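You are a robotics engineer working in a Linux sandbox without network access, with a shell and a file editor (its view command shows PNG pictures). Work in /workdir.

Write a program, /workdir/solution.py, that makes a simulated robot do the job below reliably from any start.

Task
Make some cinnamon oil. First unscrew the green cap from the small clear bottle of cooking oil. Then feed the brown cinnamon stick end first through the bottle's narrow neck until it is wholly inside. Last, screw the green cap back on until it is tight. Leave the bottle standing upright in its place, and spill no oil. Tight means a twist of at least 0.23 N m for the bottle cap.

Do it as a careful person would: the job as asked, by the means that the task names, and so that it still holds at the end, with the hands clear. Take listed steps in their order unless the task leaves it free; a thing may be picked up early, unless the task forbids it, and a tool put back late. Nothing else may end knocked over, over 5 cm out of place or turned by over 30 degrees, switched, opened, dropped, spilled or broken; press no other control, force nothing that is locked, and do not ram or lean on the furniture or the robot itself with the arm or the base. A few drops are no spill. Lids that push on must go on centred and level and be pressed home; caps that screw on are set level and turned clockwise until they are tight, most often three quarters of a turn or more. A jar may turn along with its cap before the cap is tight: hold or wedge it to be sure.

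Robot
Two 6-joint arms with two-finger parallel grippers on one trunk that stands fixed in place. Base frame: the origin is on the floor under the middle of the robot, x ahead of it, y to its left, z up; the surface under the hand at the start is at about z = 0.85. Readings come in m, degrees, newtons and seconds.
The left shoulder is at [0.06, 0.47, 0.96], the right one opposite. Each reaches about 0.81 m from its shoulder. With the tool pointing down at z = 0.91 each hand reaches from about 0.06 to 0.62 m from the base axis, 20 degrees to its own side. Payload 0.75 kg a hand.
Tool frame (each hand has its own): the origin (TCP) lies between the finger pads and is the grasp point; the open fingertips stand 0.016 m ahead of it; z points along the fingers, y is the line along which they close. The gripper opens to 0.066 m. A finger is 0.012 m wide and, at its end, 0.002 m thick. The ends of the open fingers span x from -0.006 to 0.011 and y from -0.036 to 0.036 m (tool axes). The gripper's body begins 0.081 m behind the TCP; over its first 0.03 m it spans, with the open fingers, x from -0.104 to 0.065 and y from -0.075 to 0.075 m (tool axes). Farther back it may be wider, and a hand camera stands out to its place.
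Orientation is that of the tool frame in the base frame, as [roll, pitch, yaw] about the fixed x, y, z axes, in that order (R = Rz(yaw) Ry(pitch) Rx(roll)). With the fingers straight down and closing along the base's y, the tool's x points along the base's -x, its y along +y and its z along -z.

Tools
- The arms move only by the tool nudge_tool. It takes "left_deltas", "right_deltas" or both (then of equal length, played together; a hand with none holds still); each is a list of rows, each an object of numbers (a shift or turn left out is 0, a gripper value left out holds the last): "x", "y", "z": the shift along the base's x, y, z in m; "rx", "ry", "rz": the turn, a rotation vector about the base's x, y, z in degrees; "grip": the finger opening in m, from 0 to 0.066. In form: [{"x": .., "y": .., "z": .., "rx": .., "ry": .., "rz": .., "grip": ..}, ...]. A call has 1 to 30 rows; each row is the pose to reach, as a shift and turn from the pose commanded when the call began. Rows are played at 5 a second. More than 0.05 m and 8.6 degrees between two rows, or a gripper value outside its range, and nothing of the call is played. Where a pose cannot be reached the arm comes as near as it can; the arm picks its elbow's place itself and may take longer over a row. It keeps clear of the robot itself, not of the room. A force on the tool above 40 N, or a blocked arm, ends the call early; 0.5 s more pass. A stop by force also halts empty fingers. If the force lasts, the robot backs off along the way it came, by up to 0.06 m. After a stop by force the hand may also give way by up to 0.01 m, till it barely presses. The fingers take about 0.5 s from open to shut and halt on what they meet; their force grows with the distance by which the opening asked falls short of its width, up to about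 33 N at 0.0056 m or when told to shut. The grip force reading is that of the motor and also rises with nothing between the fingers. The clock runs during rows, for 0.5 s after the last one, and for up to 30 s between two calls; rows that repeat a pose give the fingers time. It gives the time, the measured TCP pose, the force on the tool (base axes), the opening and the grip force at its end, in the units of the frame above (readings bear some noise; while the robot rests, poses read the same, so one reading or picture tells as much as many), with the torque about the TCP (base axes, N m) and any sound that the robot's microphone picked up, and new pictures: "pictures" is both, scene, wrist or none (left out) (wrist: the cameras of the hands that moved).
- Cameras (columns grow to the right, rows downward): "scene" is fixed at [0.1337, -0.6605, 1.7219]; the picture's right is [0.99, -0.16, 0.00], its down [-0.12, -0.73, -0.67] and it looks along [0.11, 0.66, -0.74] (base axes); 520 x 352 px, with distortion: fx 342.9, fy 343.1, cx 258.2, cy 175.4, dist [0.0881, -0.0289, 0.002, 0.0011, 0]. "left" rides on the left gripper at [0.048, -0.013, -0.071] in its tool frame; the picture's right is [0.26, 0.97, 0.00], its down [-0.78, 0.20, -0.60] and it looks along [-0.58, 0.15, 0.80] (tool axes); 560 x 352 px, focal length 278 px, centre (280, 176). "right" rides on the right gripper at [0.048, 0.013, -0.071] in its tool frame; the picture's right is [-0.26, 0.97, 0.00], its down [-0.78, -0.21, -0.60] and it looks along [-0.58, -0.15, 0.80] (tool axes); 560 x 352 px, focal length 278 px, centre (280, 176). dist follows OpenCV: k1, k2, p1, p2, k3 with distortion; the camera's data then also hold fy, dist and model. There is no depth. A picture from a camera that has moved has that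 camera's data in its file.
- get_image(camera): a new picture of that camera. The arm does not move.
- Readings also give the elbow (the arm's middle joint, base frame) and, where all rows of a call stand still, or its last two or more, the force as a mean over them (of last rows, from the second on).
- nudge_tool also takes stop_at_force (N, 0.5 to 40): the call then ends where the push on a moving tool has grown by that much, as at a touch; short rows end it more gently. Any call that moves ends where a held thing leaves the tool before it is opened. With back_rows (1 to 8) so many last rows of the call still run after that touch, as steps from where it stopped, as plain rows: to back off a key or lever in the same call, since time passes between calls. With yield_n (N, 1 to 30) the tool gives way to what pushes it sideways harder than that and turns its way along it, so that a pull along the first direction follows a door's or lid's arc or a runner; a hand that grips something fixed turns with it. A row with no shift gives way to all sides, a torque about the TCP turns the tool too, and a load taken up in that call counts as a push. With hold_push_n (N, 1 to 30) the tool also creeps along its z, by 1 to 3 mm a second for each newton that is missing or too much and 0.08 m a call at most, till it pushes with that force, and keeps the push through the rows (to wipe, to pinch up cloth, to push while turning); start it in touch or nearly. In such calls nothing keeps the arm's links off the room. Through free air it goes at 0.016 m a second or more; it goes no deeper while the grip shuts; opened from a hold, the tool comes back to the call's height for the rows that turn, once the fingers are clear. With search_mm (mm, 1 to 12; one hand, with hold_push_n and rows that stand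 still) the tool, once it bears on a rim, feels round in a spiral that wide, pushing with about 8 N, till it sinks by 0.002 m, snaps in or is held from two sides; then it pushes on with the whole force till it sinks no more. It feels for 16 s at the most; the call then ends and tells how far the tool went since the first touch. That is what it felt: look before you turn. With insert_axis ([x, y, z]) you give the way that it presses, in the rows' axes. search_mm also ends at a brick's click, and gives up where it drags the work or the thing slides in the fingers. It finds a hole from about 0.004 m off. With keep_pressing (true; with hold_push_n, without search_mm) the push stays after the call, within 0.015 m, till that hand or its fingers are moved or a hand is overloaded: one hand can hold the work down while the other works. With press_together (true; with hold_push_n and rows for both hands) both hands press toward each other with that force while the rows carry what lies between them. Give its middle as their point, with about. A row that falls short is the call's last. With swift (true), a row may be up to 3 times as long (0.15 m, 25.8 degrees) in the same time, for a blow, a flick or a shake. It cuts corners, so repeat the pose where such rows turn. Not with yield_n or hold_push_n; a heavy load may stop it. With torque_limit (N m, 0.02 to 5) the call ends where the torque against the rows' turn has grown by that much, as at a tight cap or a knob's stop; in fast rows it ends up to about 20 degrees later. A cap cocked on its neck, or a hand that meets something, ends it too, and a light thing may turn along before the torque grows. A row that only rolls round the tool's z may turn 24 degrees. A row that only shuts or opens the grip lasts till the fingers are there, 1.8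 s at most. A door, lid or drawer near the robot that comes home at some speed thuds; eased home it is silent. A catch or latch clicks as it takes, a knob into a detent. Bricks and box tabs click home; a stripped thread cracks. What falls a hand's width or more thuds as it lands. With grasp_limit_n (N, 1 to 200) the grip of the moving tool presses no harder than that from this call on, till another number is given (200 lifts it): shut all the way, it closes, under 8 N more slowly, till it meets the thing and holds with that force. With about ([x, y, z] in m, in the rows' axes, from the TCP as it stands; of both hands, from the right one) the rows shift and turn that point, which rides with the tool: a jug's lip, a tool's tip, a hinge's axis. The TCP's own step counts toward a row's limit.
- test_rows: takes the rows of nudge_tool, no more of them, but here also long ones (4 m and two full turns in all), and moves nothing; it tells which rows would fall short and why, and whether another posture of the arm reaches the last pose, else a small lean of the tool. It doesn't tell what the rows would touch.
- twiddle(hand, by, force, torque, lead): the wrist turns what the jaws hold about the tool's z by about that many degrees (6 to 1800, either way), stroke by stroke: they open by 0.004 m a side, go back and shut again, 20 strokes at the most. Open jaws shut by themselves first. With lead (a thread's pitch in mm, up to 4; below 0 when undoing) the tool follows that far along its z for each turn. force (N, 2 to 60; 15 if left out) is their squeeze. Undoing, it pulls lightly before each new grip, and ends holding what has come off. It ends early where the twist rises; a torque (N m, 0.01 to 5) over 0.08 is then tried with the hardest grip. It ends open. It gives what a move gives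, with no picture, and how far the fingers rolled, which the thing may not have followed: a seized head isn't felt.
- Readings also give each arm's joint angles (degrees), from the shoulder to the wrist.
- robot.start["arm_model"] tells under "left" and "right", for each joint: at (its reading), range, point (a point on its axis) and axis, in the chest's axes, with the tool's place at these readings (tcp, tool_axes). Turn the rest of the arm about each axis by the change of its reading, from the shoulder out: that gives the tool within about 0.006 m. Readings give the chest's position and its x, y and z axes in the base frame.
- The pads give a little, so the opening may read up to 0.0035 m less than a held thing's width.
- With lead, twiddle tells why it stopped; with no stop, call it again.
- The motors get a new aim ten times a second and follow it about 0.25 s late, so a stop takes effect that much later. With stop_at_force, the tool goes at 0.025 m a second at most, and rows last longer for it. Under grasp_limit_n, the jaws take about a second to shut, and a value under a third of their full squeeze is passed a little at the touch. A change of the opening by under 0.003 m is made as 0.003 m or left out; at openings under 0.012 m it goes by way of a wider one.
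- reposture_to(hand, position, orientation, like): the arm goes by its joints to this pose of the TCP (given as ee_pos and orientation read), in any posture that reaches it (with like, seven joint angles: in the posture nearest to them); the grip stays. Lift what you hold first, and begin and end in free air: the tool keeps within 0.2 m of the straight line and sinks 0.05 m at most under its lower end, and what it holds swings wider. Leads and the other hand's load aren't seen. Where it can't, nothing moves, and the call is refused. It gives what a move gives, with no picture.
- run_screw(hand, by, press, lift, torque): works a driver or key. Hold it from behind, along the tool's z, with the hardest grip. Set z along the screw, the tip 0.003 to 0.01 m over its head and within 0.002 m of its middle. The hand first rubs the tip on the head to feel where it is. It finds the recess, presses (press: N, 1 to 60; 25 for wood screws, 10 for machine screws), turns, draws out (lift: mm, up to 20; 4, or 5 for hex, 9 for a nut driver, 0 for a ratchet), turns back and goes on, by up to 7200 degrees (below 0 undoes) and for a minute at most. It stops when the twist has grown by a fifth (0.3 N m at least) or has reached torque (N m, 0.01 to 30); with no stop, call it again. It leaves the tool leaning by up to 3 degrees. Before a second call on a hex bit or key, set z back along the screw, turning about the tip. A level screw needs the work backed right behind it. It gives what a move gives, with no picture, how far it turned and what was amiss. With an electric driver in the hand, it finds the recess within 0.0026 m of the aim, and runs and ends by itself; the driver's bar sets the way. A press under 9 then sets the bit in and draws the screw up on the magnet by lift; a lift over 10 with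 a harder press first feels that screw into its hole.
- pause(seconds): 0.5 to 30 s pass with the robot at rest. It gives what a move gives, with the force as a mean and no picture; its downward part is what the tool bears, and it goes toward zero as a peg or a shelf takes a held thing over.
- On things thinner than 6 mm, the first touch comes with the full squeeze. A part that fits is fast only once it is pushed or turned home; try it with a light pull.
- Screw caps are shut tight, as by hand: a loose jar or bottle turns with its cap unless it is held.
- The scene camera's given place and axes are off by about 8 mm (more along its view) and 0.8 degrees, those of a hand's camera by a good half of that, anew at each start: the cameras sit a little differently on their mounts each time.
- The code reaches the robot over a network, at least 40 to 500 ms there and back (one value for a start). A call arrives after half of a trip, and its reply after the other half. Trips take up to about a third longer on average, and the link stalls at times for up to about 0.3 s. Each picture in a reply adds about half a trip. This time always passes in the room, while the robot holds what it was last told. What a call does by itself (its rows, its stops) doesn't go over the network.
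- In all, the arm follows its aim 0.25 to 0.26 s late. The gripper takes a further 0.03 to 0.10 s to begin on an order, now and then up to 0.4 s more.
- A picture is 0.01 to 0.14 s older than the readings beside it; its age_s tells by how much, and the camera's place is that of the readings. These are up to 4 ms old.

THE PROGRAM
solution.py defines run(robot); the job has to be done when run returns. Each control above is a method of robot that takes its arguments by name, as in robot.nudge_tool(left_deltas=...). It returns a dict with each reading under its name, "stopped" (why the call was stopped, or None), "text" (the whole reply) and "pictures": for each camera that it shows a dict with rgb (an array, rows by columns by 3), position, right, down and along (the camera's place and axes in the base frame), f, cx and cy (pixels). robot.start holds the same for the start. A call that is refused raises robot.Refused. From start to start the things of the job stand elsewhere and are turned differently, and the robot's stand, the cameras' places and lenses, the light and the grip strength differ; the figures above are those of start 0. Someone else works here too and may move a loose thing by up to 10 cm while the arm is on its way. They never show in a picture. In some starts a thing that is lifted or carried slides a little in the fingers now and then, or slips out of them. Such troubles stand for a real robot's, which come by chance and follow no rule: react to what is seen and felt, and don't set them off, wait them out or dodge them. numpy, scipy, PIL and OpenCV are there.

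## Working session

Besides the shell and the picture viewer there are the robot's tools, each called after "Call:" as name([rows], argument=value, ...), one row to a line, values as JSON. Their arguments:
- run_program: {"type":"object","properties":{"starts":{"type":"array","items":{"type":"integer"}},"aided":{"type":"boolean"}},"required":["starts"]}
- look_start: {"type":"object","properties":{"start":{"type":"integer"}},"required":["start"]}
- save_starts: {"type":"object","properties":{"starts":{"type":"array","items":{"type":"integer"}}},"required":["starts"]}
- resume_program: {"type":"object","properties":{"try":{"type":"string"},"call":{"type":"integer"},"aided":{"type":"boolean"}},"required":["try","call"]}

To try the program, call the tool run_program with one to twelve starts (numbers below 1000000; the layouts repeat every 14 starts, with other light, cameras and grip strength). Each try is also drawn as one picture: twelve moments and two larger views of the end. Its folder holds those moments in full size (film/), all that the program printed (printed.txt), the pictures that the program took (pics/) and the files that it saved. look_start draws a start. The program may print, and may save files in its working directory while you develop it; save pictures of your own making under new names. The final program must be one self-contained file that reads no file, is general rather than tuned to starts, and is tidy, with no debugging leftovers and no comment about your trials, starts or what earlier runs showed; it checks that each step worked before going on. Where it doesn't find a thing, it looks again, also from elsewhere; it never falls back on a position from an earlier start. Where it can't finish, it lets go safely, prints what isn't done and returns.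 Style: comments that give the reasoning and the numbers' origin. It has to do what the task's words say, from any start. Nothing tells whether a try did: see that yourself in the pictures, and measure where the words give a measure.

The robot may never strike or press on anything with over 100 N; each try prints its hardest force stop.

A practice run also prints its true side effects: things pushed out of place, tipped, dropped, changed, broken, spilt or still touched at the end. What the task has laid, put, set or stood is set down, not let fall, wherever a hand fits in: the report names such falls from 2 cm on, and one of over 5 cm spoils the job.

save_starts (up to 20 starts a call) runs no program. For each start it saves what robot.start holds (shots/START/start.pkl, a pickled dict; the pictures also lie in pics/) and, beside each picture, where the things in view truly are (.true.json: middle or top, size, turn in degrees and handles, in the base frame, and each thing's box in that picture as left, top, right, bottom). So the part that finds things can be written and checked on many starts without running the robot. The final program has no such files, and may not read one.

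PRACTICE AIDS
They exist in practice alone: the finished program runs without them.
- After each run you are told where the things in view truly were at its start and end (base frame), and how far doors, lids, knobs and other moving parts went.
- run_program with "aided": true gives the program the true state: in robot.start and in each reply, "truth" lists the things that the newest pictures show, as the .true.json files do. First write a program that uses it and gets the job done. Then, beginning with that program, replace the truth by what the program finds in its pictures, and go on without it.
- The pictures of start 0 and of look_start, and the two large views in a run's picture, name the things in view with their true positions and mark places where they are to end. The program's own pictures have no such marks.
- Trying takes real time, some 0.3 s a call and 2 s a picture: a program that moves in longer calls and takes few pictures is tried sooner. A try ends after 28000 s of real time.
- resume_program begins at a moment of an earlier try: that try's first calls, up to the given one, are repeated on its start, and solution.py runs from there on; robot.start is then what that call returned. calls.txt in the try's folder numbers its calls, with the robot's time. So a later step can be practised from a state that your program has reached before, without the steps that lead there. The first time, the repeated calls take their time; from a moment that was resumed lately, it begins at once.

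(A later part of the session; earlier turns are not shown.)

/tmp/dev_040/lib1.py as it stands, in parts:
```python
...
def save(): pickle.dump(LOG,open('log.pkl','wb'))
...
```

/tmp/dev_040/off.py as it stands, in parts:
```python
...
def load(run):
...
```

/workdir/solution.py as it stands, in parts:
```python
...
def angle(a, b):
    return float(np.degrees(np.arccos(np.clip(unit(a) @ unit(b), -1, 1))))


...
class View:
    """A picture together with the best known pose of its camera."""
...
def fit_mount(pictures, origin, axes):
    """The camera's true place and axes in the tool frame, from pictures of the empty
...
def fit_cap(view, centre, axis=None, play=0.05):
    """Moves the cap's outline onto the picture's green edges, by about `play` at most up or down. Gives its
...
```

Call:
run_program(starts=[112,113,214,315,416,517,618,719,820,921,1022,1123])

```text
start 112: the program ran to its end; ended at 388 s after 229 calls; force stops 0; side effects: none; picture: runs/041_start112/film.png
truly, at the start (base frame, m): cooking oil bottle middle [0.305, 0.061, 0.939], turned -155.0 degrees; cinnamon stick middle [0.459, -0.028, 0.856], turned 14.0 degrees; saucepan lid middle [0.5, 0.717, 0.965], turned 90.0 degrees; teaspoon middle [0.54, -0.54, 0.857], turned 90.0 degrees; dahlia middle [0.66, 0.388, 0.952], turned -1.0 degrees; bottle cap middle [0.305, 0.061, 1.023], turned -155.0 degrees; bud vase middle [0.633, 0.4, 0.917], turned 0.0 degrees; saucepan middle [0.5, 0.8, 0.899], turned 90.0 degrees; bottle cap middle [0.569, 0.18, 0.961], turned 0.0 degrees
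truly, at the end (base frame, m): cooking oil bottle middle [0.306, 0.062, 0.939], turned -154.0 degrees; teaspoon middle [0.54, -0.54, 0.857], turned 90.0 degrees; dahlia middle [0.66, 0.388, 0.952], turned -1.0 degrees; bottle cap middle [0.306, 0.062, 1.023], turned -89.0 degrees; bud vase middle [0.633, 0.4, 0.917], turned 0.0 degrees; saucepan middle [0.5, 0.8, 0.899], turned 90.0 degrees; bottle cap middle [0.569, 0.18, 0.961], turned 0.0 degrees
The cap turned 274 degrees and took a twist of 0.60 N m.
Done: the stick is in the oil, the cap is tight and the bottle stands in its place.

start 113: the program ran to its end; ended at 404 s after 211 calls; force stops 0; side effects: none; picture: runs/041_start113/film.png
truly, at the start (base frame, m): cooking oil bottle middle [0.497, 0.099, 0.939], turned 145.0 degrees; cinnamon stick middle [0.477, -0.046, 0.856], turned 45.0 degrees; saucepan lid middle [0.5, 0.617, 0.965], turned 90.0 degrees; saucepan middle [0.5, 0.7, 0.899], turned 90.0 degrees; teaspoon middle [0.54, -0.64, 0.857], turned 90.0 degrees; bottle cap middle [0.497, 0.099, 1.023], turned 145.0 degrees; dahlia middle [0.66, 0.288, 0.952], turned -1.0 degrees
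truly, at the end (base frame, m): cooking oil bottle middle [0.498, 0.101, 0.939], turned 146.0 degrees; saucepan lid middle [0.5, 0.617, 0.965], turned 90.0 degrees; saucepan middle [0.5, 0.7, 0.899], turned 90.0 degrees; teaspoon middle [0.54, -0.64, 0.857], turned 90.0 degrees; bottle cap middle [0.498, 0.101, 1.023], turned -149.0 degrees
The cap turned 275 degrees and took a twist of 0.44 N m.
Done: the stick is in the oil, the cap is tight and the bottle stands in its place.

start 214: the program ran to its end; ended at 308 s after 166 calls; force stops 0; side effects: none; picture: runs/041_start214/film.png
truly, at the start (base frame, m): cooking oil bottle middle [0.336, 0.114, 0.939], turned 50.0 degrees; cinnamon stick middle [0.466, -0.178, 0.856], turned 178.0 degrees; saucepan lid middle [0.55, 0.617, 0.965], turned 90.0 degrees; bottle cap middle [0.336, 0.114, 1.023], turned 50.0 degrees; saucepan middle [0.55, 0.7, 0.899], turned 90.0 degrees; teaspoon middle [0.59, -0.64, 0.857], turned 90.0 degrees
truly, at the end (base frame, m): cooking oil bottle middle [0.333, 0.115, 0.939], turned 50.0 degrees; saucepan lid middle [0.55, 0.617, 0.965], turned 90.0 degrees; bottle cap middle [0.333, 0.115, 1.023], turned 116.0 degrees; teaspoon middle [0.59, -0.64, 0.857], turned 90.0 degrees
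The cap turned 273 degrees and took a twist of 0.54 N m.
Done: the stick is in the oil, the cap is tight and the bottle stands in its place.

start 315: the program ran to its end; ended at 419 s after 249 calls; force stops 0; side effects: none; picture: runs/041_start315/film.png
truly, at the start (base frame, m): cooking oil bottle middle [0.37, -0.008, 0.939], turned -98.0 degrees; cinnamon stick middle [0.464, -0.282, 0.856], turned -11.0 degrees; bottle cap middle [0.37, -0.008, 1.023], turned -98.0 degrees; saucepan lid middle [0.5, 0.667, 0.965], turned 90.0 degrees; saucepan middle [0.5, 0.75, 0.899], turned 90.0 degrees; dahlia middle [0.66, 0.338, 0.952], turned -1.0 degrees; bud vase middle [0.633, 0.35, 0.917], turned 0.0 degrees
truly, at the end (base frame, m): cooking oil bottle middle [0.371, -0.007, 0.939], turned -99.0 degrees; bottle cap middle [0.371, -0.007, 1.023], turned -37.0 degrees; saucepan lid middle [0.5, 0.667, 0.965], turned 90.0 degrees; saucepan middle [0.5, 0.75, 0.899], turned 90.0 degrees
The cap turned 273 degrees and took a twist of 0.72 N m.
Done: the stick is in the oil, the cap is tight and the bottle stands in its place.

start 416: the program ran to its end; ended at 477 s after 221 calls; force stops 0; side effects: none; picture: runs/041_start416/film.png
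truly, at the start (base frame, m): cooking oil bottle middle [0.324, 0.022, 0.939], turned 177.0 degrees; cinnamon stick middle [0.255, -0.14, 0.856], turned -81.0 degrees; saucepan lid middle [0.5, 0.717, 0.965], turned 90.0 degrees; teaspoon middle [0.54, -0.54, 0.857], turned 90.0 degrees; bottle cap middle [0.517, 0.18, 0.961], turned 0.0 degrees; dahlia middle [0.66, 0.388, 0.952], turned -1.0 degrees; saucepan middle [0.5, 0.8, 0.899], turned 90.0 degrees; bud vase middle [0.633, 0.4, 0.917], turned 0.0 degrees; chilli sauce bottle middle [0.517, 0.18, 0.908], turned 0.0 degrees
truly, at the end (base frame, m): cooking oil bottle middle [0.324, 0.023, 0.939], turned 176.0 degrees; teaspoon middle [0.54, -0.54, 0.857], turned 90.0 degrees; bottle cap middle [0.517, 0.18, 0.961], turned 0.0 degrees; saucepan middle [0.5, 0.8, 0.899], turned 90.0 degrees
The cap turned 273 degrees and took a twist of 0.64 N m.
Done: the stick is in the oil, the cap is tight and the bottle stands in its place.

start 517: the program ran to its end; ended at 352 s after 203 calls; force stops 0; side effects: none; picture: runs/041_start517/film.png
truly, at the start (base frame, m): cooking oil bottle middle [0.444, 0.06, 0.939], turned 152.0 degrees; cinnamon stick middle [0.418, -0.16, 0.856], turned 31.0 degrees; saucepan lid middle [0.5, 0.717, 0.965], turned 90.0 degrees; teaspoon middle [0.54, -0.54, 0.857], turned 90.0 degrees; dahlia middle [0.66, 0.388, 0.952], turned -1.0 degrees; saucepan middle [0.5, 0.8, 0.899], turned 90.0 degrees; bud vase middle [0.633, 0.4, 0.917], turned 0.0 degrees
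truly, at the end (base frame, m): cooking oil bottle middle [0.446, 0.061, 0.939], turned 149.0 degrees; teaspoon middle [0.54, -0.54, 0.857], turned 90.0 degrees; dahlia middle [0.66, 0.388, 0.952], turned -1.0 degrees; saucepan middle [0.5, 0.8, 0.899], turned 90.0 degrees; bud vase middle [0.633, 0.4, 0.917], turned 0.0 degrees
The cap turned 276 degrees and took a twist of 0.62 N m.
Done: the stick is in the oil, the cap is tight and the bottle stands in its place.

start 618: the program ran to its end; ended at 402 s after 223 calls; force stops 0; side effects: none; picture: runs/041_start618/film.png
truly, at the start (base frame, m): cooking oil bottle middle [0.498, -0.001, 0.939], turned -175.0 degrees; cinnamon stick middle [0.454, -0.162, 0.856], turned 49.0 degrees; saucepan lid middle [0.55, 0.717, 0.965], turned 90.0 degrees; teaspoon middle [0.59, -0.54, 0.857], turned 90.0 degrees
truly, at the end (base frame, m): cooking oil bottle middle [0.501, 0.0, 0.939], turned -172.0 degrees; saucepan lid middle [0.55, 0.717, 0.965], turned 90.0 degrees; teaspoon middle [0.59, -0.54, 0.857], turned 90.0 degrees
The cap turned 274 degrees and took a twist of 0.65 N m.
Done: the stick is in the oil, the cap is tight and the bottle stands in its place.

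start 719: the program ran to its end; ended at 378 s after 229 calls; force stops 0; side effects: none; picture: runs/041_start719/film.png
truly, at the start (base frame, m): cooking oil bottle middle [0.412, 0.045, 0.939], turned 116.0 degrees; cinnamon stick middle [0.524, -0.243, 0.856], turned 115.0 degrees; saucepan lid middle [0.55, 0.517, 0.965], turned 90.0 degrees; saucepan middle [0.55, 0.6, 0.899], turned 90.0 degrees
truly, at the end (base frame, m): cooking oil bottle middle [0.413, 0.042, 0.939], turned 114.0 degrees
The cap turned 273 degrees and took a twist of 0.61 N m.
Done: the stick is in the oil, the cap is tight and the bottle stands in its place.

start 820: the program ran to its end; ended at 487 s after 263 calls; force stops 0; side effects: none; picture: runs/041_start820/film.png
truly, at the start (base frame, m): cooking oil bottle middle [0.423, 0.092, 0.939], turned -46.0 degrees; cinnamon stick middle [0.326, -0.064, 0.856], turned 37.0 degrees; saucepan lid middle [0.5, 0.667, 0.965], turned 90.0 degrees; teaspoon middle [0.54, -0.59, 0.857], turned 90.0 degrees; saucepan middle [0.5, 0.75, 0.899], turned 90.0 degrees; bottle cap middle [0.423, 0.092, 1.023], turned -46.0 degrees; dahlia middle [0.66, 0.338, 0.952], turned -1.0 degrees; bud vase middle [0.633, 0.35, 0.917], turned 0.0 degrees
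truly, at the end (base frame, m): cooking oil bottle middle [0.423, 0.091, 0.939], turned -40.0 degrees; saucepan lid middle [0.5, 0.667, 0.965], turned 90.0 degrees; teaspoon middle [0.54, -0.59, 0.857], turned 90.0 degrees; saucepan middle [0.5, 0.75, 0.899], turned 90.0 degrees; bottle cap middle [0.423, 0.091, 1.023], turned 22.0 degrees; dahlia middle [0.66, 0.338, 0.952], turned -1.0 degrees; bud vase middle [0.633, 0.35, 0.917], turned 0.0 degrees
Setback in putting the cinnamon stick in: stopped (right hand): the held thing left the tool; the commanded pose is now the measured one.
Setback in screwing the cap on: the cap is not seen in the left hand.
The cap turned 273 degrees and took a twist of 0.69 N m.
Done: the stick is in the oil, the cap is tight and the bottle stands in its place.

start 921: the program ran to its end; ended at 475 s after 236 calls; force stops 0; side effects: none; picture: runs/041_start921/film.png
truly, at the start (base frame, m): cooking oil bottle middle [0.462, 0.034, 0.939], turned 21.0 degrees; cinnamon stick middle [0.429, -0.101, 0.856], turned -97.0 degrees; saucepan lid middle [0.5, 0.717, 0.965], turned 90.0 degrees; teaspoon middle [0.54, -0.54, 0.857], turned 90.0 degrees; dahlia middle [0.66, 0.388, 0.952], turned -1.0 degrees; saucepan middle [0.5, 0.8, 0.899], turned 90.0 degrees; bud vase middle [0.633, 0.4, 0.917], turned 0.0 degrees
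truly, at the end (base frame, m): cooking oil bottle middle [0.464, 0.037, 0.939], turned 20.0 degrees; saucepan lid middle [0.5, 0.717, 0.965], turned 90.0 degrees; teaspoon middle [0.54, -0.54, 0.857], turned 90.0 degrees; dahlia middle [0.66, 0.388, 0.952], turned -1.0 degrees; saucepan middle [0.5, 0.8, 0.899], turned 90.0 degrees; bud vase middle [0.633, 0.4, 0.917], turned 0.0 degrees
The cap turned 272 degrees and took a twist of 0.72 N m.
Done: the stick is in the oil, the cap is tight and the bottle stands in its place.

start 1022: the program ran to its end; ended at 414 s after 208 calls; force stops 0; side effects: none; picture: runs/041_start1022/film.png
truly, at the start (base frame, m): cooking oil bottle middle [0.305, 0.061, 0.939], turned -155.0 degrees; cinnamon stick middle [0.459, -0.028, 0.856], turned 14.0 degrees; saucepan lid middle [0.5, 0.717, 0.965], turned 90.0 degrees; teaspoon middle [0.54, -0.54, 0.857], turned 90.0 degrees; dahlia middle [0.66, 0.388, 0.952], turned -1.0 degrees; bottle cap middle [0.305, 0.061, 1.023], turned -155.0 degrees; bud vase middle [0.633, 0.4, 0.917], turned 0.0 degrees; saucepan middle [0.5, 0.8, 0.899], turned 90.0 degrees; bottle cap middle [0.569, 0.18, 0.961], turned 0.0 degrees
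truly, at the end (base frame, m): cooking oil bottle middle [0.307, 0.062, 0.939], turned -154.0 degrees; teaspoon middle [0.54, -0.54, 0.857], turned 90.0 degrees; bottle cap middle [0.307, 0.062, 1.023], turned -88.0 degrees; bud vase middle [0.633, 0.4, 0.917], turned 0.0 degrees; saucepan middle [0.5, 0.8, 0.899], turned 90.0 degrees; bottle cap middle [0.569, 0.18, 0.961], turned 0.0 degrees
The cap turned 274 degrees and took a twist of 0.55 N m.
Done: the stick is in the oil, the cap is tight and the bottle stands in its place.

start 1123: the program ran to its end; ended at 368 s after 217 calls; force stops 0; side effects: none; picture: runs/041_start1123/film.png
truly, at the start (base frame, m): cooking oil bottle middle [0.397, 0.108, 0.939], turned 91.0 degrees; cinnamon stick middle [0.398, -0.294, 0.856], turned 40.0 degrees; saucepan lid middle [0.5, 0.617, 0.965], turned 90.0 degrees; saucepan middle [0.5, 0.7, 0.899], turned 90.0 degrees; bottle cap middle [0.397, 0.108, 1.023], turned 91.0 degrees; teaspoon middle [0.54, -0.64, 0.857], turned 90.0 degrees
truly, at the end (base frame, m): cooking oil bottle middle [0.398, 0.108, 0.939], turned 90.0 degrees; saucepan lid middle [0.5, 0.617, 0.965], turned 90.0 degrees; saucepan middle [0.5, 0.7, 0.899], turned 90.0 degrees; bottle cap middle [0.398, 0.108, 1.023], turned 154.0 degrees; teaspoon middle [0.54, -0.64, 0.857], turned 90.0 degrees
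The cap turned 273 degrees and took a twist of 0.73 N m.
Done: the stick is in the oil, the cap is tight and the bottle stands in its place.
```

```bash
cd /workdir; cat > /tmp/mont_check.py <<'E'
import glob,os,sys
from PIL import Image, ImageDraw
run=sys.argv[1]
ds=sorted(glob.glob(f'runs/{run}_start*'),key=lambda d:int(d.split('start')[1]))
W,H=336,211
M=Image.new('RGB',(W*6,H*((len(ds)+2)//3)))
import numpy as np, json
for i,d in enumerate(ds):
    ps=sorted(glob.glob(d+'/pics/*.png'))
    names=[os.path.basename(p) for p in ps]
    # first right picture after the last sideways (watch) left picture
    last_watch=None
    for k,p in enumerate(ps):
        if p.endswith('_left.png'):
            j=json.load(open(p[:-4]+'.json'))
            r=j.get('right') or j.get('camera',{}).get('right')
            if r is not None and abs(r[2])>0.7: last_watch=k
    a=next(p for p in ps[last_watch:] if p.endswith('_right.png'))
    b=[p for p in ps if p.endswith('_right.png')][-1]
    for c,p in enumerate((a,b)):
        im=Image.open(p).convert('RGB').rotate(180).resize((W,H))
        ImageDraw.Draw(im).text((4,4),f'{d.split("start")[1]} {os.path.basename(p)}',fill=(255,255,0))
        M.paste(im,(((i%3)*2+c)*W,(i//3)*H))
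M.save('/tmp/m_check.png')
E
python3 /tmp/mont_check.py 041; ls runs/041_start820/pics | grep png | tr '\n' ' '
```

```text
000_left.png 000_right.png 000_scene.png 001_left.png 002_left.png 003_right.png 004_right.png 006_scene.png 008_right.png 011_right.png 013_right.png 016_right.png 019_right.png 021_right.png 024_right.png 030_right.png 035_right.png 038_right.png 040_right.png 043_right.png 059_right.png 061_left.png 064_left.png 066_left.png 069_left.png 071_left.png 074_left.png 076_right.png 081_left.png 085_left.png 088_left.png 090_left.png 092_left.png 102_left.png 109_right.png 110_scene.png 112_right.png 114_right.png 116_right.png 119_right.png 131_right.png 132_scene.png 134_right.png 136_right.png 138_right.png 141_right.png 143_right.png 154_left.png 156_left.png 159_left.png 162_left.png 166_left.png 174_right.png 175_right.png 177_left.png 180_left.png 182_left.png 184_left.png 186_left.png 188_right.png 191_left.png 193_left.png 195_left.png 197_left.png 202_right.png 210_left.png 214_left.png 216_left.png 218_left.png 221_left.png 259_right.png 264_right.png 266_right.png 269_right.png 276_right.png 280_right.png 283_right.png 287_right.png 289_right.png 291_right.png 303_right.png 
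```

View /tmp/m_check.png

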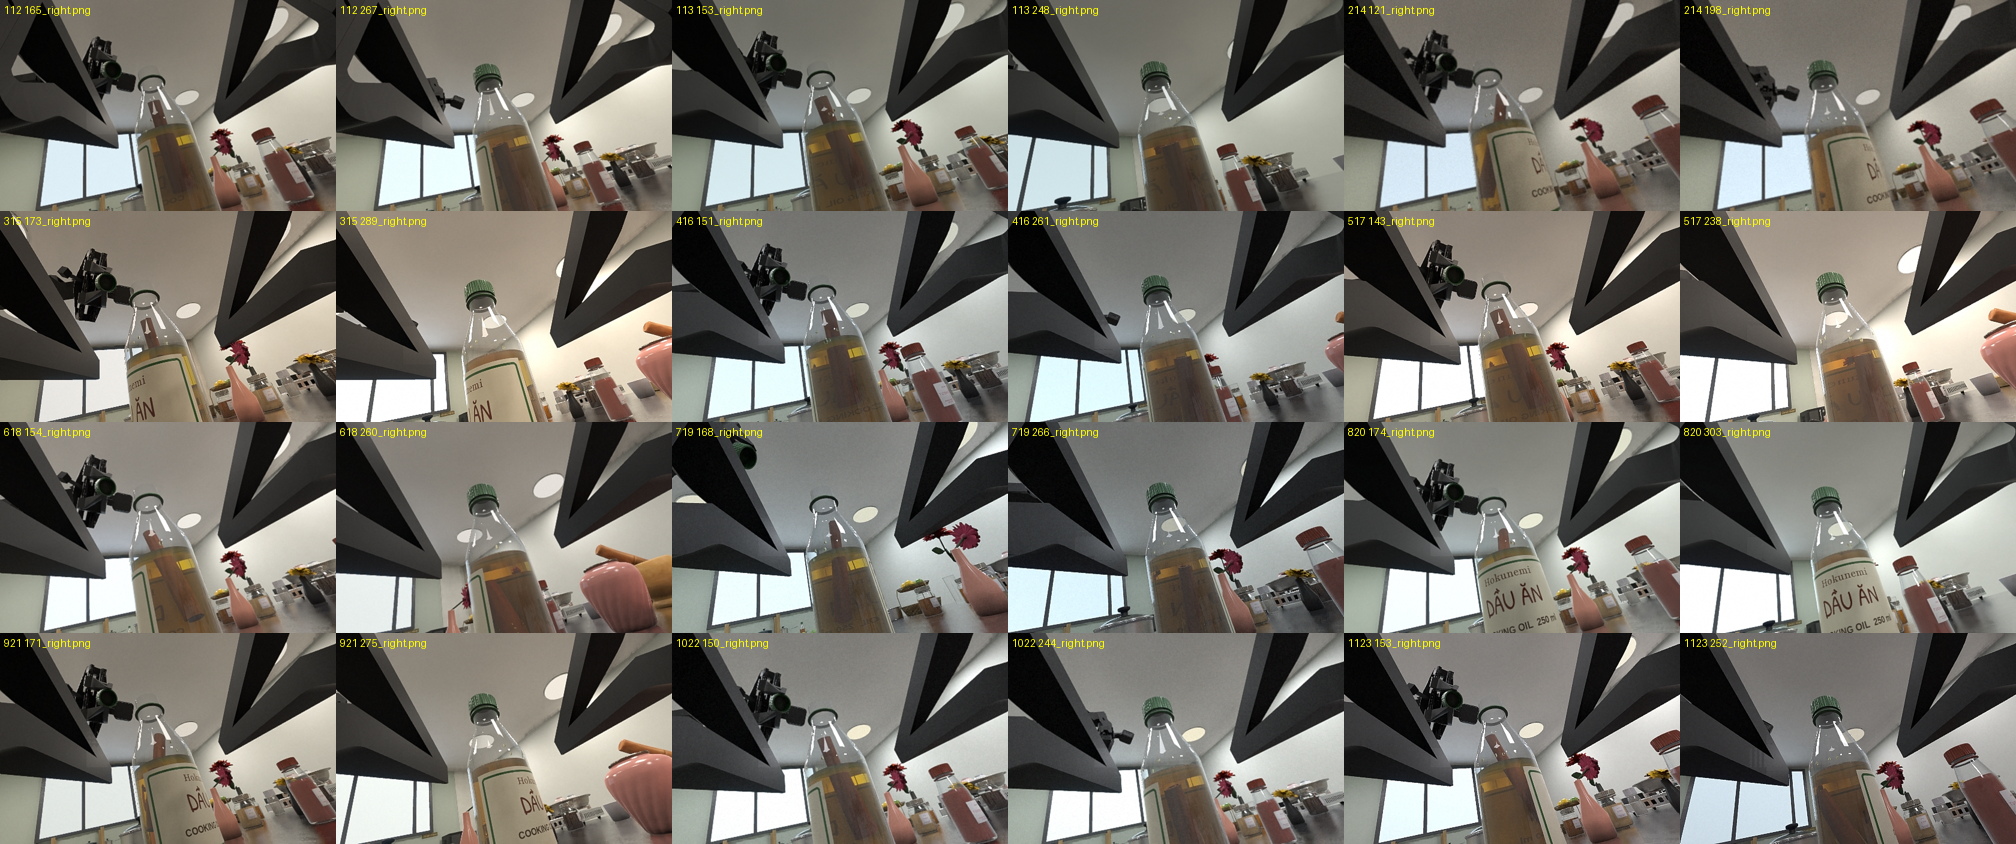

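```bash
cd /workdir; python3 - <<'E'
from PIL import Image, ImageDraw
ps=['119_right','131_right','132_scene','134_right','177_left','180_left','182_left','184_left','186_left','188_right','191_left','197_left']
W,H=480,302
M=Image.new('RGB',(W*4,H*3))
for i,p in enumerate(ps):
    im=Image.open(f'runs/041_start820/pics/{p}.png').convert('RGB').resize((W,H))
    ImageDraw.Draw(im).text((4,4),p,fill=(255,255,0))
    M.paste(im,((i%4)*W,(i//4)*H))
M.save('/tmp/m820.png')
E
sed -n 95,125p runs/041_start820/calls.txt
```

```text
95 179.0 s nudge_tool
96 181.7 s nudge_tool
97 183.4 s nudge_tool
98 186.7 s nudge_tool
99 189.5 s nudge_tool
100 191.7 s reposture_to
101 192.7 s reposture_to
102 195.4 s nudge_tool
103 198.8 s reposture_to
104 200.2 s reposture_to
105 201.1 s nudge_tool
106 201.5 s get_image
107 204.7 s reposture_to
108 205.7 s nudge_tool
109 207.2 s reposture_to
110 208.1 s nudge_tool
111 210.2 s reposture_to
112 211.1 s nudge_tool
113 213.0 s reposture_to
114 214.1 s nudge_tool
115 216.6 s nudge_tool
116 217.5 s nudge_tool
117 220.2 s nudge_tool
118 221.9 s nudge_tool
119 225.4 s nudge_tool
120 228.2 s nudge_tool
121 229.9 s nudge_tool
122 233.5 s reposture_to
123 235.6 s reposture_to
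124 238.4 s nudge_tool
125 239.4 s nudge_tool
```

View /tmp/m820.png

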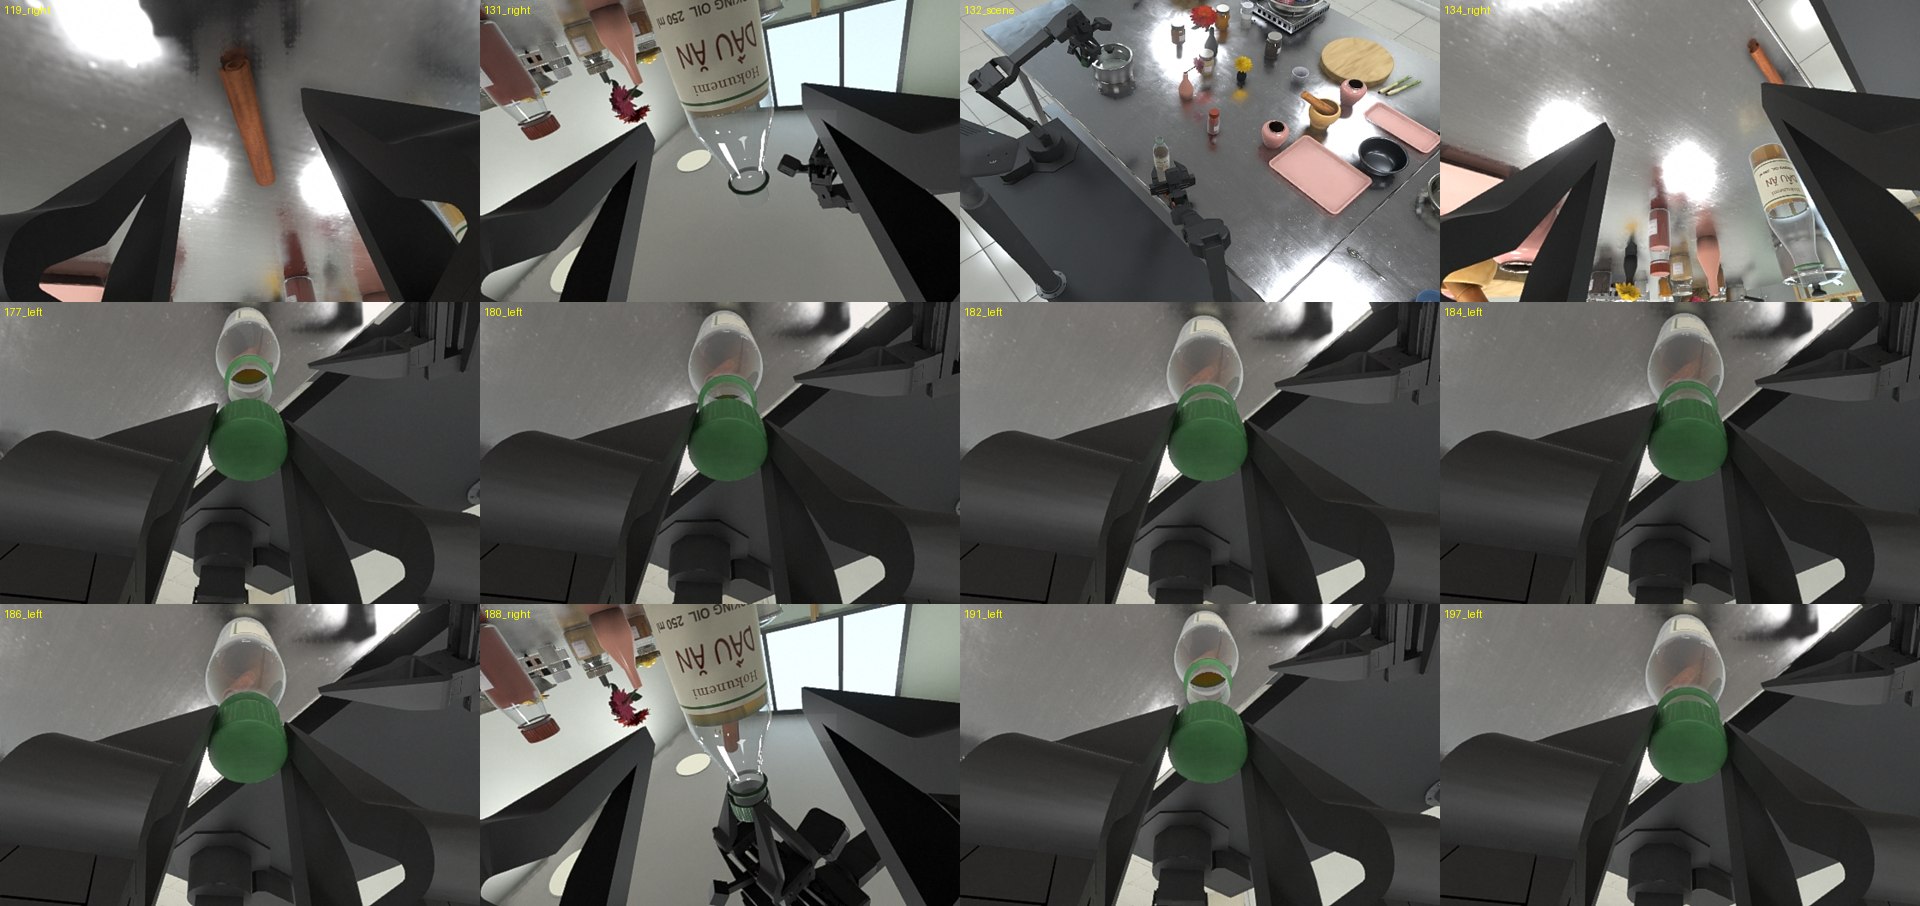

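```bash
cd /workdir; ls dev; cat runs/041_start820/pics/186_left.json; cat > /tmp/share.py <<'E'
import glob,os,sys,json
import numpy as np
from PIL import Image
sys.path.insert(0,'/workdir')
import solution as S
def load(p):
    j=json.load(open(p[:-4]+'.json'))
    j=dict(j); j['rgb']=np.array(Image.open(p).convert('RGB'))
    return j
print(load('runs/041_start820/pics/186_left.png').keys())
E
python3 /tmp/share.py
```

```text
b.sh
ba.py
capfit.py
clean.py
d.sh
e1.py
e2.py
e3.py
fing.py
fr.py
fr2.py
head.txt
lib0.py
lib1.py
m.png
mont.py
off.py
ov.py
p1_base.py
p2_vision.py
p3_arm.py
p4_job.py
r.sh
res.py
show.py
slide.py
slips.sh
sub.py
sum.py
t1.py
t10.py
t11.py
t12.py
t13.py
t2.py
t3.py
t4.py
t5.py
t6.py
t7.py
t8.py
t9.py
tail.py
x1.py
x2.py
x3.py
x4.py
x5.py
x6.py
x7.py
x8.py
{"position": [0.3503, 0.0815, 1.1103], "right": [-0.7609, -0.647, 0.0504], "down": [-0.5157, 0.65, 0.5582], "along": [-0.3938, 0.3988, -0.8281], "f": 277.7, "cx": 280.0, "cy": 176.0, "age_s": 0.029}dict_keys(['position', 'right', 'down', 'along', 'f', 'cx', 'cy', 'age_s', 'rgb'])
```

```bash
cd /workdir; cat > /tmp/share.py <<'E'
import glob,os,sys,json
import numpy as np
from PIL import Image
from multiprocessing import Pool
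sys.path.insert(0,'/workdir')
import solution as S
def load(p):
    j=json.load(open(p[:-4]+'.json'))
    j=dict(j); j['rgb']=np.array(Image.open(p).convert('RGB'))
    return j
O=np.array([0.048,-0.013,-0.071])
A=S.Rotation.from_matrix(np.column_stack([[0.26,0.97,0],[-0.78,0.20,-0.60],[-0.58,0.15,0.80]])).as_matrix()
def one(d):
    ps=sorted(glob.glob(d+'/pics/*.png'))
    o,a,agree=S.fit_mount([(load(d+'/pics/001_left.png'),0.045),(load(d+'/pics/002_left.png'),0.066)],O,A)
    last=max(k for k,p in enumerate(ps) if p.endswith('_left.png') and abs(json.load(open(p[:-4]+'.json'))['right'][2])>0.7)
    out=[]
    for p in ps[last+1:]:
        if not p.endswith('_left.png'): continue
        pic=load(p); v=S.View(pic,o,a)
        r=[S.fit_cap(v,np.array([0,0,0.006+dd]),np.array([0,0,-1.0])) for dd in (0,0.005,0.01)]
        c,ax,sh=next((x for x in r if x[2]>0.7),max(r,key=lambda x:x[2]))
        out.append(f"{os.path.basename(p)[:3]}:z{pic['position'][2]:.3f} s{sh:.2f} t{S.angle(ax,[0,0,-1]):.0f} d{c[2]*1e3:.1f}")
    return d,agree,out
if __name__=='__main__':
    ds=sorted(glob.glob('runs/040_start*')+glob.glob('runs/041_start*'))
    with Pool(8) as P:
        for d,ag,out in P.map(one,ds):
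            print(d[5:],f'{ag:.2f}',' | '.join(out))
E
python3 /tmp/share.py
```

```text
040_start100 0.99 194:z1.159 s0.92 t4 d6.3 | 196:z1.119 s0.89 t3 d6.4 | 198:z1.114 s0.83 t3 d6.5 | 201:z1.108 s0.89 t3 d6.4 | 213:z1.129 s0.78 t39 d42.2 | 217:z1.098 s0.82 t3 d5.5 | 220:z1.102 s0.78 t3 d6.5
040_start101 0.99 167:z1.160 s0.94 t2 d5.5 | 169:z1.121 s0.84 t2 d5.6 | 171:z1.118 s0.83 t2 d5.6 | 173:z1.110 s0.72 t2 d5.7 | 187:z1.132 s0.70 t23 d45.2 | 189:z1.101 s0.74 t0 d5.3 | 191:z1.105 s0.74 t3 d6.0
040_start102 0.99 128:z1.155 s0.88 t4 d6.2 | 130:z1.116 s0.85 t3 d6.3 | 132:z1.113 s0.86 t5 d6.3 | 134:z1.114 s0.85 t4 d6.3 | 137:z1.113 s0.85 t4 d6.3 | 139:z1.113 s0.85 t4 d6.2 | 141:z1.105 s0.86 t3 d6.2 | 154:z1.134 s0.80 t43 d42.2 | 158:z1.103 s0.81 t1 d6.0 | 161:z1.101 s0.80 t1 d7.3
040_start103 0.99 154:z1.160 s0.94 t3 d6.5 | 156:z1.120 s0.90 t2 d6.5 | 158:z1.118 s0.89 t2 d6.5 | 160:z1.118 s0.92 t2 d6.5 | 163:z1.108 s0.89 t2 d6.4 | 177:z1.132 s0.72 t23 d46.3 | 182:z1.102 s0.74 t1 d4.9 | 184:z1.103 s0.83 t2 d5.4
040_start104 0.96 194:z1.156 s0.98 t1 d10.9 | 196:z1.121 s0.90 t1 d11.0 | 198:z1.116 s0.86 t2 d11.2 | 200:z1.118 s0.86 t2 d11.0 | 202:z1.110 s0.85 t2 d11.0 | 216:z1.130 s0.82 t27 d42.3 | 220:z1.099 s0.86 t1 d4.5 | 222:z1.098 s0.78 t1 d4.6 | 224:z1.098 s0.80 t1 d4.7
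040_start105 0.97 155:z1.161 s0.92 t1 d5.4 | 157:z1.123 s0.88 t2 d5.6 | 159:z1.118 s0.84 t2 d5.5 | 161:z1.110 s0.80 t2 d5.7 | 176:z1.135 s0.70 t22 d46.5 | 179:z1.103 s0.84 t1 d5.1 | 182:z1.104 s0.76 t1 d5.6
040_start106 0.99 159:z1.162 s0.92 t1 d6.1 | 161:z1.124 s0.89 t2 d6.1 | 164:z1.118 s0.84 t2 d6.2 | 166:z1.121 s0.90 t2 d6.1 | 168:z1.119 s0.84 t2 d6.2 | 170:z1.116 s0.86 t2 d6.2 | 173:z1.125 s0.92 t2 d6.0 | 175:z1.122 s0.90 t1 d6.2 | 177:z1.121 s0.89 t2 d6.1 | 179:z1.110 s0.84 t2 d6.2 | 196:z1.131 s0.73 t32 d40.5 | 199:z1.101 s0.75 t1 d5.8 | 202:z1.107 s0.80 t5 d7.7 | 204:z1.108 s0.80 t4 d8.9 | 206:z1.107 s0.83 t4 d7.7 | 208:z1.105 s0.81 t4 d5.5
040_start107 0.97 178:z1.156 s0.95 t0 d10.2 | 180:z1.122 s0.91 t1 d10.3 | 183:z1.116 s0.91 t1 d10.4 | 185:z1.118 s0.89 t1 d10.4 | 187:z1.113 s0.88 t1 d10.4 | 189:z1.123 s0.92 t1 d10.3 | 191:z1.119 s0.90 t0 d10.3 | 194:z1.118 s0.89 t1 d10.3 | 196:z1.118 s0.92 t1 d10.3 | 198:z1.108 s0.80 t3 d10.6 | 213:z1.131 s0.77 t36 d40.0 | 217:z1.101 s0.74 t1 d5.8 | 219:z1.102 s0.74 t3 d7.3 | 221:z1.102 s0.78 t4 d7.6 | 223:z1.102 s0.80 t4 d7.3
040_start108 0.98 151:z1.156 s0.92 t2 d5.4 | 154:z1.117 s0.85 t2 d5.5 | 156:z1.112 s0.83 t3 d5.6 | 158:z1.115 s0.85 t2 d5.5 | 160:z1.113 s0.86 t2 d5.5 | 162:z1.106 s0.84 t2 d5.6 | 175:z1.135 s0.74 t23 d44.3 | 179:z1.105 s0.75 t1 d4.1 | 182:z1.100 s0.81 t2 d5.5 | 184:z1.100 s0.76 t2 d5.6
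040_start109 0.95 168:z1.158 s0.88 t1 d6.0 | 170:z1.120 s0.84 t1 d6.0 | 173:z1.114 s0.83 t1 d6.0 | 175:z1.107 s0.83 t2 d6.1 | 188:z1.131 s0.74 t22 d46.7 | 193:z1.098 s0.83 t1 d3.8 | 195:z1.100 s0.76 t3 d4.0 | 198:z1.101 s0.73 t2 d4.2
040_start110 0.97 195:z1.158 s0.97 t1 d11.9 | 197:z1.127 s0.88 t2 d11.9 | 199:z1.121 s0.86 t1 d11.9 | 201:z1.115 s0.83 t2 d12.1 | 217:z1.133 s0.72 t23 d46.5 | 220:z1.102 s0.86 t0 d5.1 | 222:z1.102 s0.78 t2 d6.4 | 224:z1.102 s0.78 t1 d6.0 | 226:z1.103 s0.73 t3 d4.8 | 229:z1.103 s0.78 t0 d6.3 | 231:z1.100 s0.80 t1 d4.0 | 233:z1.103 s0.77 t1 d6.7
040_start111 0.99 159:z1.155 s0.89 t2 d4.8 | 161:z1.113 s0.88 t1 d4.7 | 163:z1.115 s0.91 t2 d4.8 | 166:z1.115 s0.91 t2 d4.8 | 168:z1.114 s0.89 t2 d4.8 | 170:z1.112 s0.89 t2 d4.7 | 172:z1.103 s0.85 t2 d4.7 | 189:z1.134 s0.74 t21 d45.5 | 194:z1.103 s0.74 t2 d3.8 | 196:z1.100 s0.85 t2 d5.2 | 198:z1.100 s0.80 t1 d6.1 | 200:z1.099 s0.78 t2 d4.1
041_start1022 0.96 153:z1.157 s0.90 t2 d6.8 | 155:z1.121 s0.88 t1 d6.7 | 158:z1.112 s0.83 t2 d7.0 | 160:z1.107 s0.82 t3 d7.0 | 172:z1.132 s0.82 t42 d40.4 | 177:z1.105 s0.75 t2 d7.7 | 179:z1.104 s0.75 t1 d8.6 | 181:z1.101 s0.74 t3 d6.1
041_start112 0.95 168:z1.157 s0.94 t2 d7.2 | 170:z1.119 s0.85 t3 d7.3 | 172:z1.117 s0.85 t2 d7.3 | 175:z1.111 s0.80 t2 d7.3 | 177:z1.120 s0.84 t2 d7.3 | 179:z1.116 s0.83 t3 d7.3 | 181:z1.107 s0.73 t4 d7.6 | 196:z1.133 s0.73 t24 d43.5 | 200:z1.105 s0.77 t0 d7.3 | 203:z1.103 s0.73 t2 d7.8 | 205:z1.102 s0.72 t2 d6.6
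041_start1123 0.99 156:z1.159 s0.92 t4 d6.4 | 158:z1.122 s0.86 t6 d6.3 | 161:z1.116 s0.83 t5 d6.4 | 163:z1.117 s0.83 t4 d6.4 | 165:z1.118 s0.88 t4 d6.5 | 167:z1.114 s0.84 t4 d6.5 | 169:z1.122 s0.88 t6 d6.4 | 172:z1.115 s0.85 t7 d6.3 | 174:z1.110 s0.84 t3 d6.4 | 187:z1.130 s0.59 t17 d36.1 | 191:z1.099 s0.78 t2 d4.2 | 193:z1.103 s0.82 t1 d5.6
041_start113 1.00 157:z1.161 s0.89 t1 d5.0 | 159:z1.120 s0.84 t1 d5.0 | 162:z1.116 s0.88 t1 d4.9 | 164:z1.109 s0.82 t1 d5.0 | 176:z1.130 s0.75 t1 d35.4 | 179:z1.101 s0.83 t2 d6.6 | 181:z1.105 s0.82 t2 d6.3
041_start214 0.99 124:z1.156 s0.92 t2 d7.2 | 127:z1.117 s0.89 t2 d7.2 | 129:z1.114 s0.86 t2 d7.2 | 131:z1.115 s0.86 t2 d7.2 | 133:z1.106 s0.82 t2 d7.3 | 146:z1.133 s0.83 t43 d41.8 | 151:z1.104 s0.78 t1 d6.0 | 153:z1.102 s0.78 t0 d7.8 | 155:z1.103 s0.78 t1 d9.3 | 157:z1.103 s0.76 t1 d9.2 | 160:z1.101 s0.77 t0 d7.3
041_start315 1.00 177:z1.161 s0.88 t2 d7.8 | 179:z1.125 s0.84 t2 d7.8 | 181:z1.120 s0.86 t3 d7.9 | 183:z1.117 s0.80 t3 d7.9 | 185:z1.126 s0.84 t3 d7.9 | 188:z1.121 s0.88 t3 d7.9 | 190:z1.113 s0.77 t3 d7.9 | 203:z1.135 s0.95 t4 d36.3 | 208:z1.105 s0.77 t1 d6.7 | 210:z1.108 s0.75 t2 d9.4 | 212:z1.111 s0.74 t2 d10.8 | 214:z1.104 s0.78 t3 d4.9 | 216:z1.106 s0.77 t3 d7.3 | 219:z1.104 s0.76 t2 d5.0 | 221:z1.105 s0.73 t3 d5.7 | 223:z1.105 s0.76 t3 d6.5
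041_start416 0.98 156:z1.156 s0.95 t3 d6.2 | 158:z1.117 s0.86 t3 d6.3 | 161:z1.111 s0.80 t4 d6.3 | 163:z1.110 s0.77 t4 d6.4 | 165:z1.118 s0.85 t3 d6.2 | 167:z1.119 s0.86 t3 d6.3 | 169:z1.113 s0.83 t4 d6.3 | 172:z1.114 s0.85 t4 d6.3 | 174:z1.105 s0.70 t2 d6.0 | 187:z1.137 s0.82 t29 d41.3 | 192:z1.104 s0.76 t0 d4.1 | 194:z1.100 s0.77 t3 d4.6 | 197:z1.100 s0.73 t2 d5.6
041_start517 0.96 148:z1.156 s0.98 t3 d12.9 | 150:z1.128 s0.92 t3 d12.9 | 153:z1.116 s0.83 t4 d13.0 | 155:z1.111 s0.85 t5 d13.3 | 168:z1.134 s0.74 t33 d34.8 | 173:z1.104 s0.76 t1 d4.9 | 175:z1.099 s0.81 t1 d3.7 | 178:z1.101 s0.80 t1 d5.6
041_start618 0.99 158:z1.159 s0.91 t3 d7.8 | 160:z1.120 s0.88 t2 d7.9 | 163:z1.116 s0.85 t2 d7.9 | 165:z1.110 s0.82 t2 d7.9 | 179:z1.129 s0.80 t37 d42.5 | 183:z1.098 s0.77 t1 d5.4 | 185:z1.104 s0.80 t3 d8.0 | 188:z1.104 s0.80 t3 d8.2 | 190:z1.102 s0.83 t3 d6.3
041_start719 1.00 173:z1.160 s0.94 t1 d8.0 | 175:z1.124 s0.91 t0 d7.9 | 178:z1.117 s0.89 t1 d7.8 | 180:z1.116 s0.86 t0 d8.0 | 182:z1.110 s0.84 t0 d7.9 | 197:z1.134 s0.64 t30 d41.2 | 199:z1.102 s0.88 t1 d4.9 | 201:z1.103 s0.82 t1 d5.6
041_start820 0.98 177:z1.161 s0.92 t0 d8.4 | 180:z1.127 s0.88 t1 d8.5 | 182:z1.120 s0.83 t1 d8.6 | 184:z1.121 s0.83 t1 d8.6 | 186:z1.110 s0.77 t1 d8.9 | 191:z1.162 s0.91 t1 d8.4 | 193:z1.130 s0.88 t1 d8.6 | 195:z1.117 s0.83 t1 d8.7 | 197:z1.112 s0.83 t1 d8.6 | 210:z1.131 s0.77 t3 d36.1 | 214:z1.102 s0.82 t1 d7.3 | 216:z1.109 s0.80 t4 d9.2 | 218:z1.107 s0.80 t4 d7.9 | 221:z1.105 s0.62 t9 d1.0
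041_start921 0.94 174:z1.159 s0.89 t2 d6.0 | 176:z1.120 s0.84 t3 d6.1 | 179:z1.115 s0.84 t4 d6.1 | 181:z1.112 s0.82 t3 d6.1 | 183:z1.120 s0.86 t4 d6.2 | 185:z1.116 s0.86 t4 d6.0 | 188:z1.105 s0.83 t4 d6.3 | 201:z1.130 s0.72 t30 d41.2 | 205:z1.099 s0.80 t0 d5.1 | 208:z1.102 s0.75 t1 d5.7
```

```bash
cd /workdir; cat dev/r.sh dev/b.sh; echo ----; cat dev/res.py; echo ----; cat dev/clean.py; echo ----; for s in 102 106 109; do echo $s; tail -n 120 runs/040_start$s/calls.txt | awk '{printf "%s:%s%s ", $1,$2,($4=="nudge_tool"?"":"*"$4)}'; echo; done
```

```text
#!/bin/bash
# usage: r.sh RUN MARK step... [EXTRA=file]
cd /workdir; python3 - "$@" <<'P'
import sys,pickle
a=sys.argv[1:]; m=pickle.load(open(f'/workdir/runs/{a[0]}/marks.pkl','rb'))[a[1]]
open('/workdir/dev/res.py','w').write(f'\nRESUME={a!r}\n'); print('call',m['calls'])
P
dev/b.sh $EXTRA dev/res.py
#!/bin/bash
cd /workdir; cat dev/p[0-9]_*.py "$@" dev/tail.py > solution.py; python3 -m py_compile solution.py
----

RESUME=['021_start21', 'return_bottle', 'exp']
----
import glob,re,sys
s=open('/workdir/dev/head.txt').read()+''.join(open(f).read() for f in sorted(glob.glob('/workdir/dev/p[0-9]_*.py')))
s=''.join(l for l in s.splitlines(True) if not re.match(r'\s*(dbg|keep|mark)\(',l))
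out=sys.argv[1] if len(sys.argv)>1 else '/workdir/solution.py'
open(out,'w').write(s); compile(s,out,'exec')
print(len(s.splitlines()),'lines; over 120:',sum(len(l)>120 for l in s.splitlines()))
----
102
45:82.6 46:84.5 47:85.5 48:87.4 49:90.1 50:97.0 51:100.0 52:102.5 53:105.3 54:106.2 55:109.5*reposture_to 56:111.2 57:114.2 58:116.0 59:117.7 60:118.7 61:119.1*get_image 62:120.4*reposture_to 63:123.5*reposture_to 64:124.4 65:126.0*reposture_to 66:126.9 67:129.2*reposture_to 68:130.2 69:132.7 70:133.7 71:136.3 72:138.1 73:141.6 74:144.4 75:147.4*reposture_to 76:149.5*reposture_to 77:152.3 78:153.2 79:156.5*reposture_to 80:157.4 81:159.3 82:160.3 83:163.5*reposture_to 84:164.5 85:166.4 86:168.1 87:170.0 88:171.7 89:173.5 90:175.4 91:177.6 92:178.6 93:182.1 94:183.8 95:185.6 96:188.5 97:191.5*reposture_to 98:192.7*reposture_to 99:193.7 100:194.8 101:197.8*reposture_to 102:198.8 103:201.5 104:202.4 105:204.4 106:205.3 107:207.3 108:208.2 109:210.1 110:211.1 111:213.0 112:213.9 113:216.5 114:217.5 115:219.8 116:222.0 117:224.3 118:226.1 119:227.0 120:230.6 121:232.4 122:234.1 123:237.4*reposture_to 124:238.5*reposture_to 125:239.5 126:242.1 127:243.8 128:245.6 129:246.6 130:251.9 131:252.8 132:254.9 133:255.9 134:257.7 135:259.4 136:261.2 137:263.0 138:264.7 139:266.5 140:268.2 141:270.0 142:271.8 143:273.5 144:275.3 145:277.0 146:278.8 147:280.6 148:282.3 149:284.1 150:285.9 151:287.6 152:289.0 153:290.4 154:291.7 155:293.1 156:295.2 157:297.8 158:300.0*reposture_to 159:301.8 160:304.7 161:306.6 162:307.5 163:309.0*reposture_to 164:312.9*reposture_to 
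106
113:229.4 114:231.4 115:233.5 116:235.7 117:236.8 118:240.5 119:242.8 120:244.6 121:247.7 122:250.8*reposture_to 123:252.1*reposture_to 124:253.2 125:255.2 126:256.2 127:259.4*reposture_to 128:260.4 129:263.3 130:264.4 131:266.4 132:267.4 133:269.5 134:270.6 135:272.7 136:273.7 137:276.2 138:277.3 139:279.7 140:280.8 141:282.8 142:283.8 143:286.1 144:287.2 145:289.9 146:290.9 147:293.1 148:295.0 149:297.4 150:299.3 151:300.4 152:302.5 153:304.3 154:306.1 155:307.2 156:310.9 157:312.8 158:314.6 159:315.8*reposture_to 160:319.2*reposture_to 161:320.2 162:322.9 163:324.8 164:325.8 165:331.3 166:332.4 167:334.4 168:335.5 169:337.6 170:338.6 171:340.6 172:341.6 173:343.9 174:345.1 175:347.0 176:348.8 177:350.6 178:352.5 179:354.3 180:356.1 181:358.0 182:359.8 183:361.7 184:363.5 185:365.3 186:367.2 187:369.0 188:370.8 189:372.7 190:374.8 191:376.6 192:378.4 193:379.8 194:381.3 195:382.7 196:384.1 197:386.0 198:388.4 199:390.8*reposture_to 200:392.6 201:395.6 202:397.4 203:399.3 204:400.4 205:404.1 206:405.9 207:407.8 208:409.6 209:410.6 210:412.8 211:414.7 212:415.7 213:418.6 214:420.4 215:421.4 216:424.2 217:425.3 218:427.9 219:429.0 220:431.2 221:433.1 222:435.1 223:436.9 224:439.0 225:441.2 226:443.7 227:446.7 228:448.6 229:450.4 230:451.4 231:453.1*reposture_to 232:457.0*reposture_to 
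109
106:190.8 107:193.4 108:195.1 109:197.1*reposture_to 110:199.2*reposture_to 111:201.3*reposture_to 112:204.0 113:205.7 114:206.5 115:209.6*reposture_to 116:210.5 117:212.7 118:214.4 119:216.1 120:216.9 121:220.0*reposture_to 122:220.8 123:222.8 124:224.7 125:226.7 126:227.6 127:231.3 128:233.0 129:234.6 130:237.5 131:240.7*reposture_to 132:241.8*reposture_to 133:242.6 134:243.6 135:246.4*reposture_to 136:247.3 137:250.0 138:250.8 139:252.6 140:253.5 141:255.7 142:256.5 143:258.7 144:260.4 145:262.7 146:264.3 147:265.2 148:268.4 149:270.1 150:271.8 151:273.4 152:274.5*reposture_to 153:277.6*reposture_to 154:278.5 155:281.2 156:282.9 157:284.5 158:285.4 159:290.6 160:291.5 161:293.3 162:294.1 163:295.9 164:296.8 165:298.5 166:300.2 167:301.8 168:303.5 169:305.1 170:306.8 171:308.5 172:310.1 173:311.8 174:313.4 175:315.1 176:316.8 177:318.4 178:320.1 179:321.8 180:323.4 181:325.1 182:326.8 183:328.0 184:329.3 185:330.5 186:331.8 187:333.6 188:336.0 189:338.2*reposture_to 190:339.8 191:342.7 192:344.4 193:346.1 194:346.9 195:350.4 196:352.1 197:352.9 198:354.9 199:356.7 200:357.6 201:359.9 202:360.8 203:363.1 204:364.0 205:366.4 206:367.2 207:369.5 208:371.2 209:372.1 210:374.4 211:375.5 212:377.4 213:379.1 214:380.8 215:382.6 216:384.5 217:386.2 218:389.0 219:390.7 220:392.4 221:394.0 222:395.7 223:396.6 224:398.1*reposture_to 225:401.9*reposture_to 
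```

```bash
cd /workdir; cp solution.py /tmp/solution_v1.py; cat > solution.py <<'E'
import numpy as np
from scipy.spatial.transform import Rotation
def run(robot):
    r=robot.start
    ax=-Rotation.from_euler('xyz',r['left_orientation'],degrees=True).as_matrix()[:,2]
    q0=r['left_joint angles'][6]
    print('start',q0,r['left_ft_torque'],r['left_gripper_width'],r['left_gripper_force'])
    out=[]
    for i in range(28):
        v=ax*2.0
        row=dict(rx=float(v[0]),ry=float(v[1]),rz=float(v[2]))
        r=robot.nudge_tool(left_deltas=[row]*3)
        out.append(f"{r['left_joint angles'][6]-q0:.1f}:{r['left_ft_torque'][2]:.2f}")
    print(' '.join(out))
E
```

```text
(no output)
```

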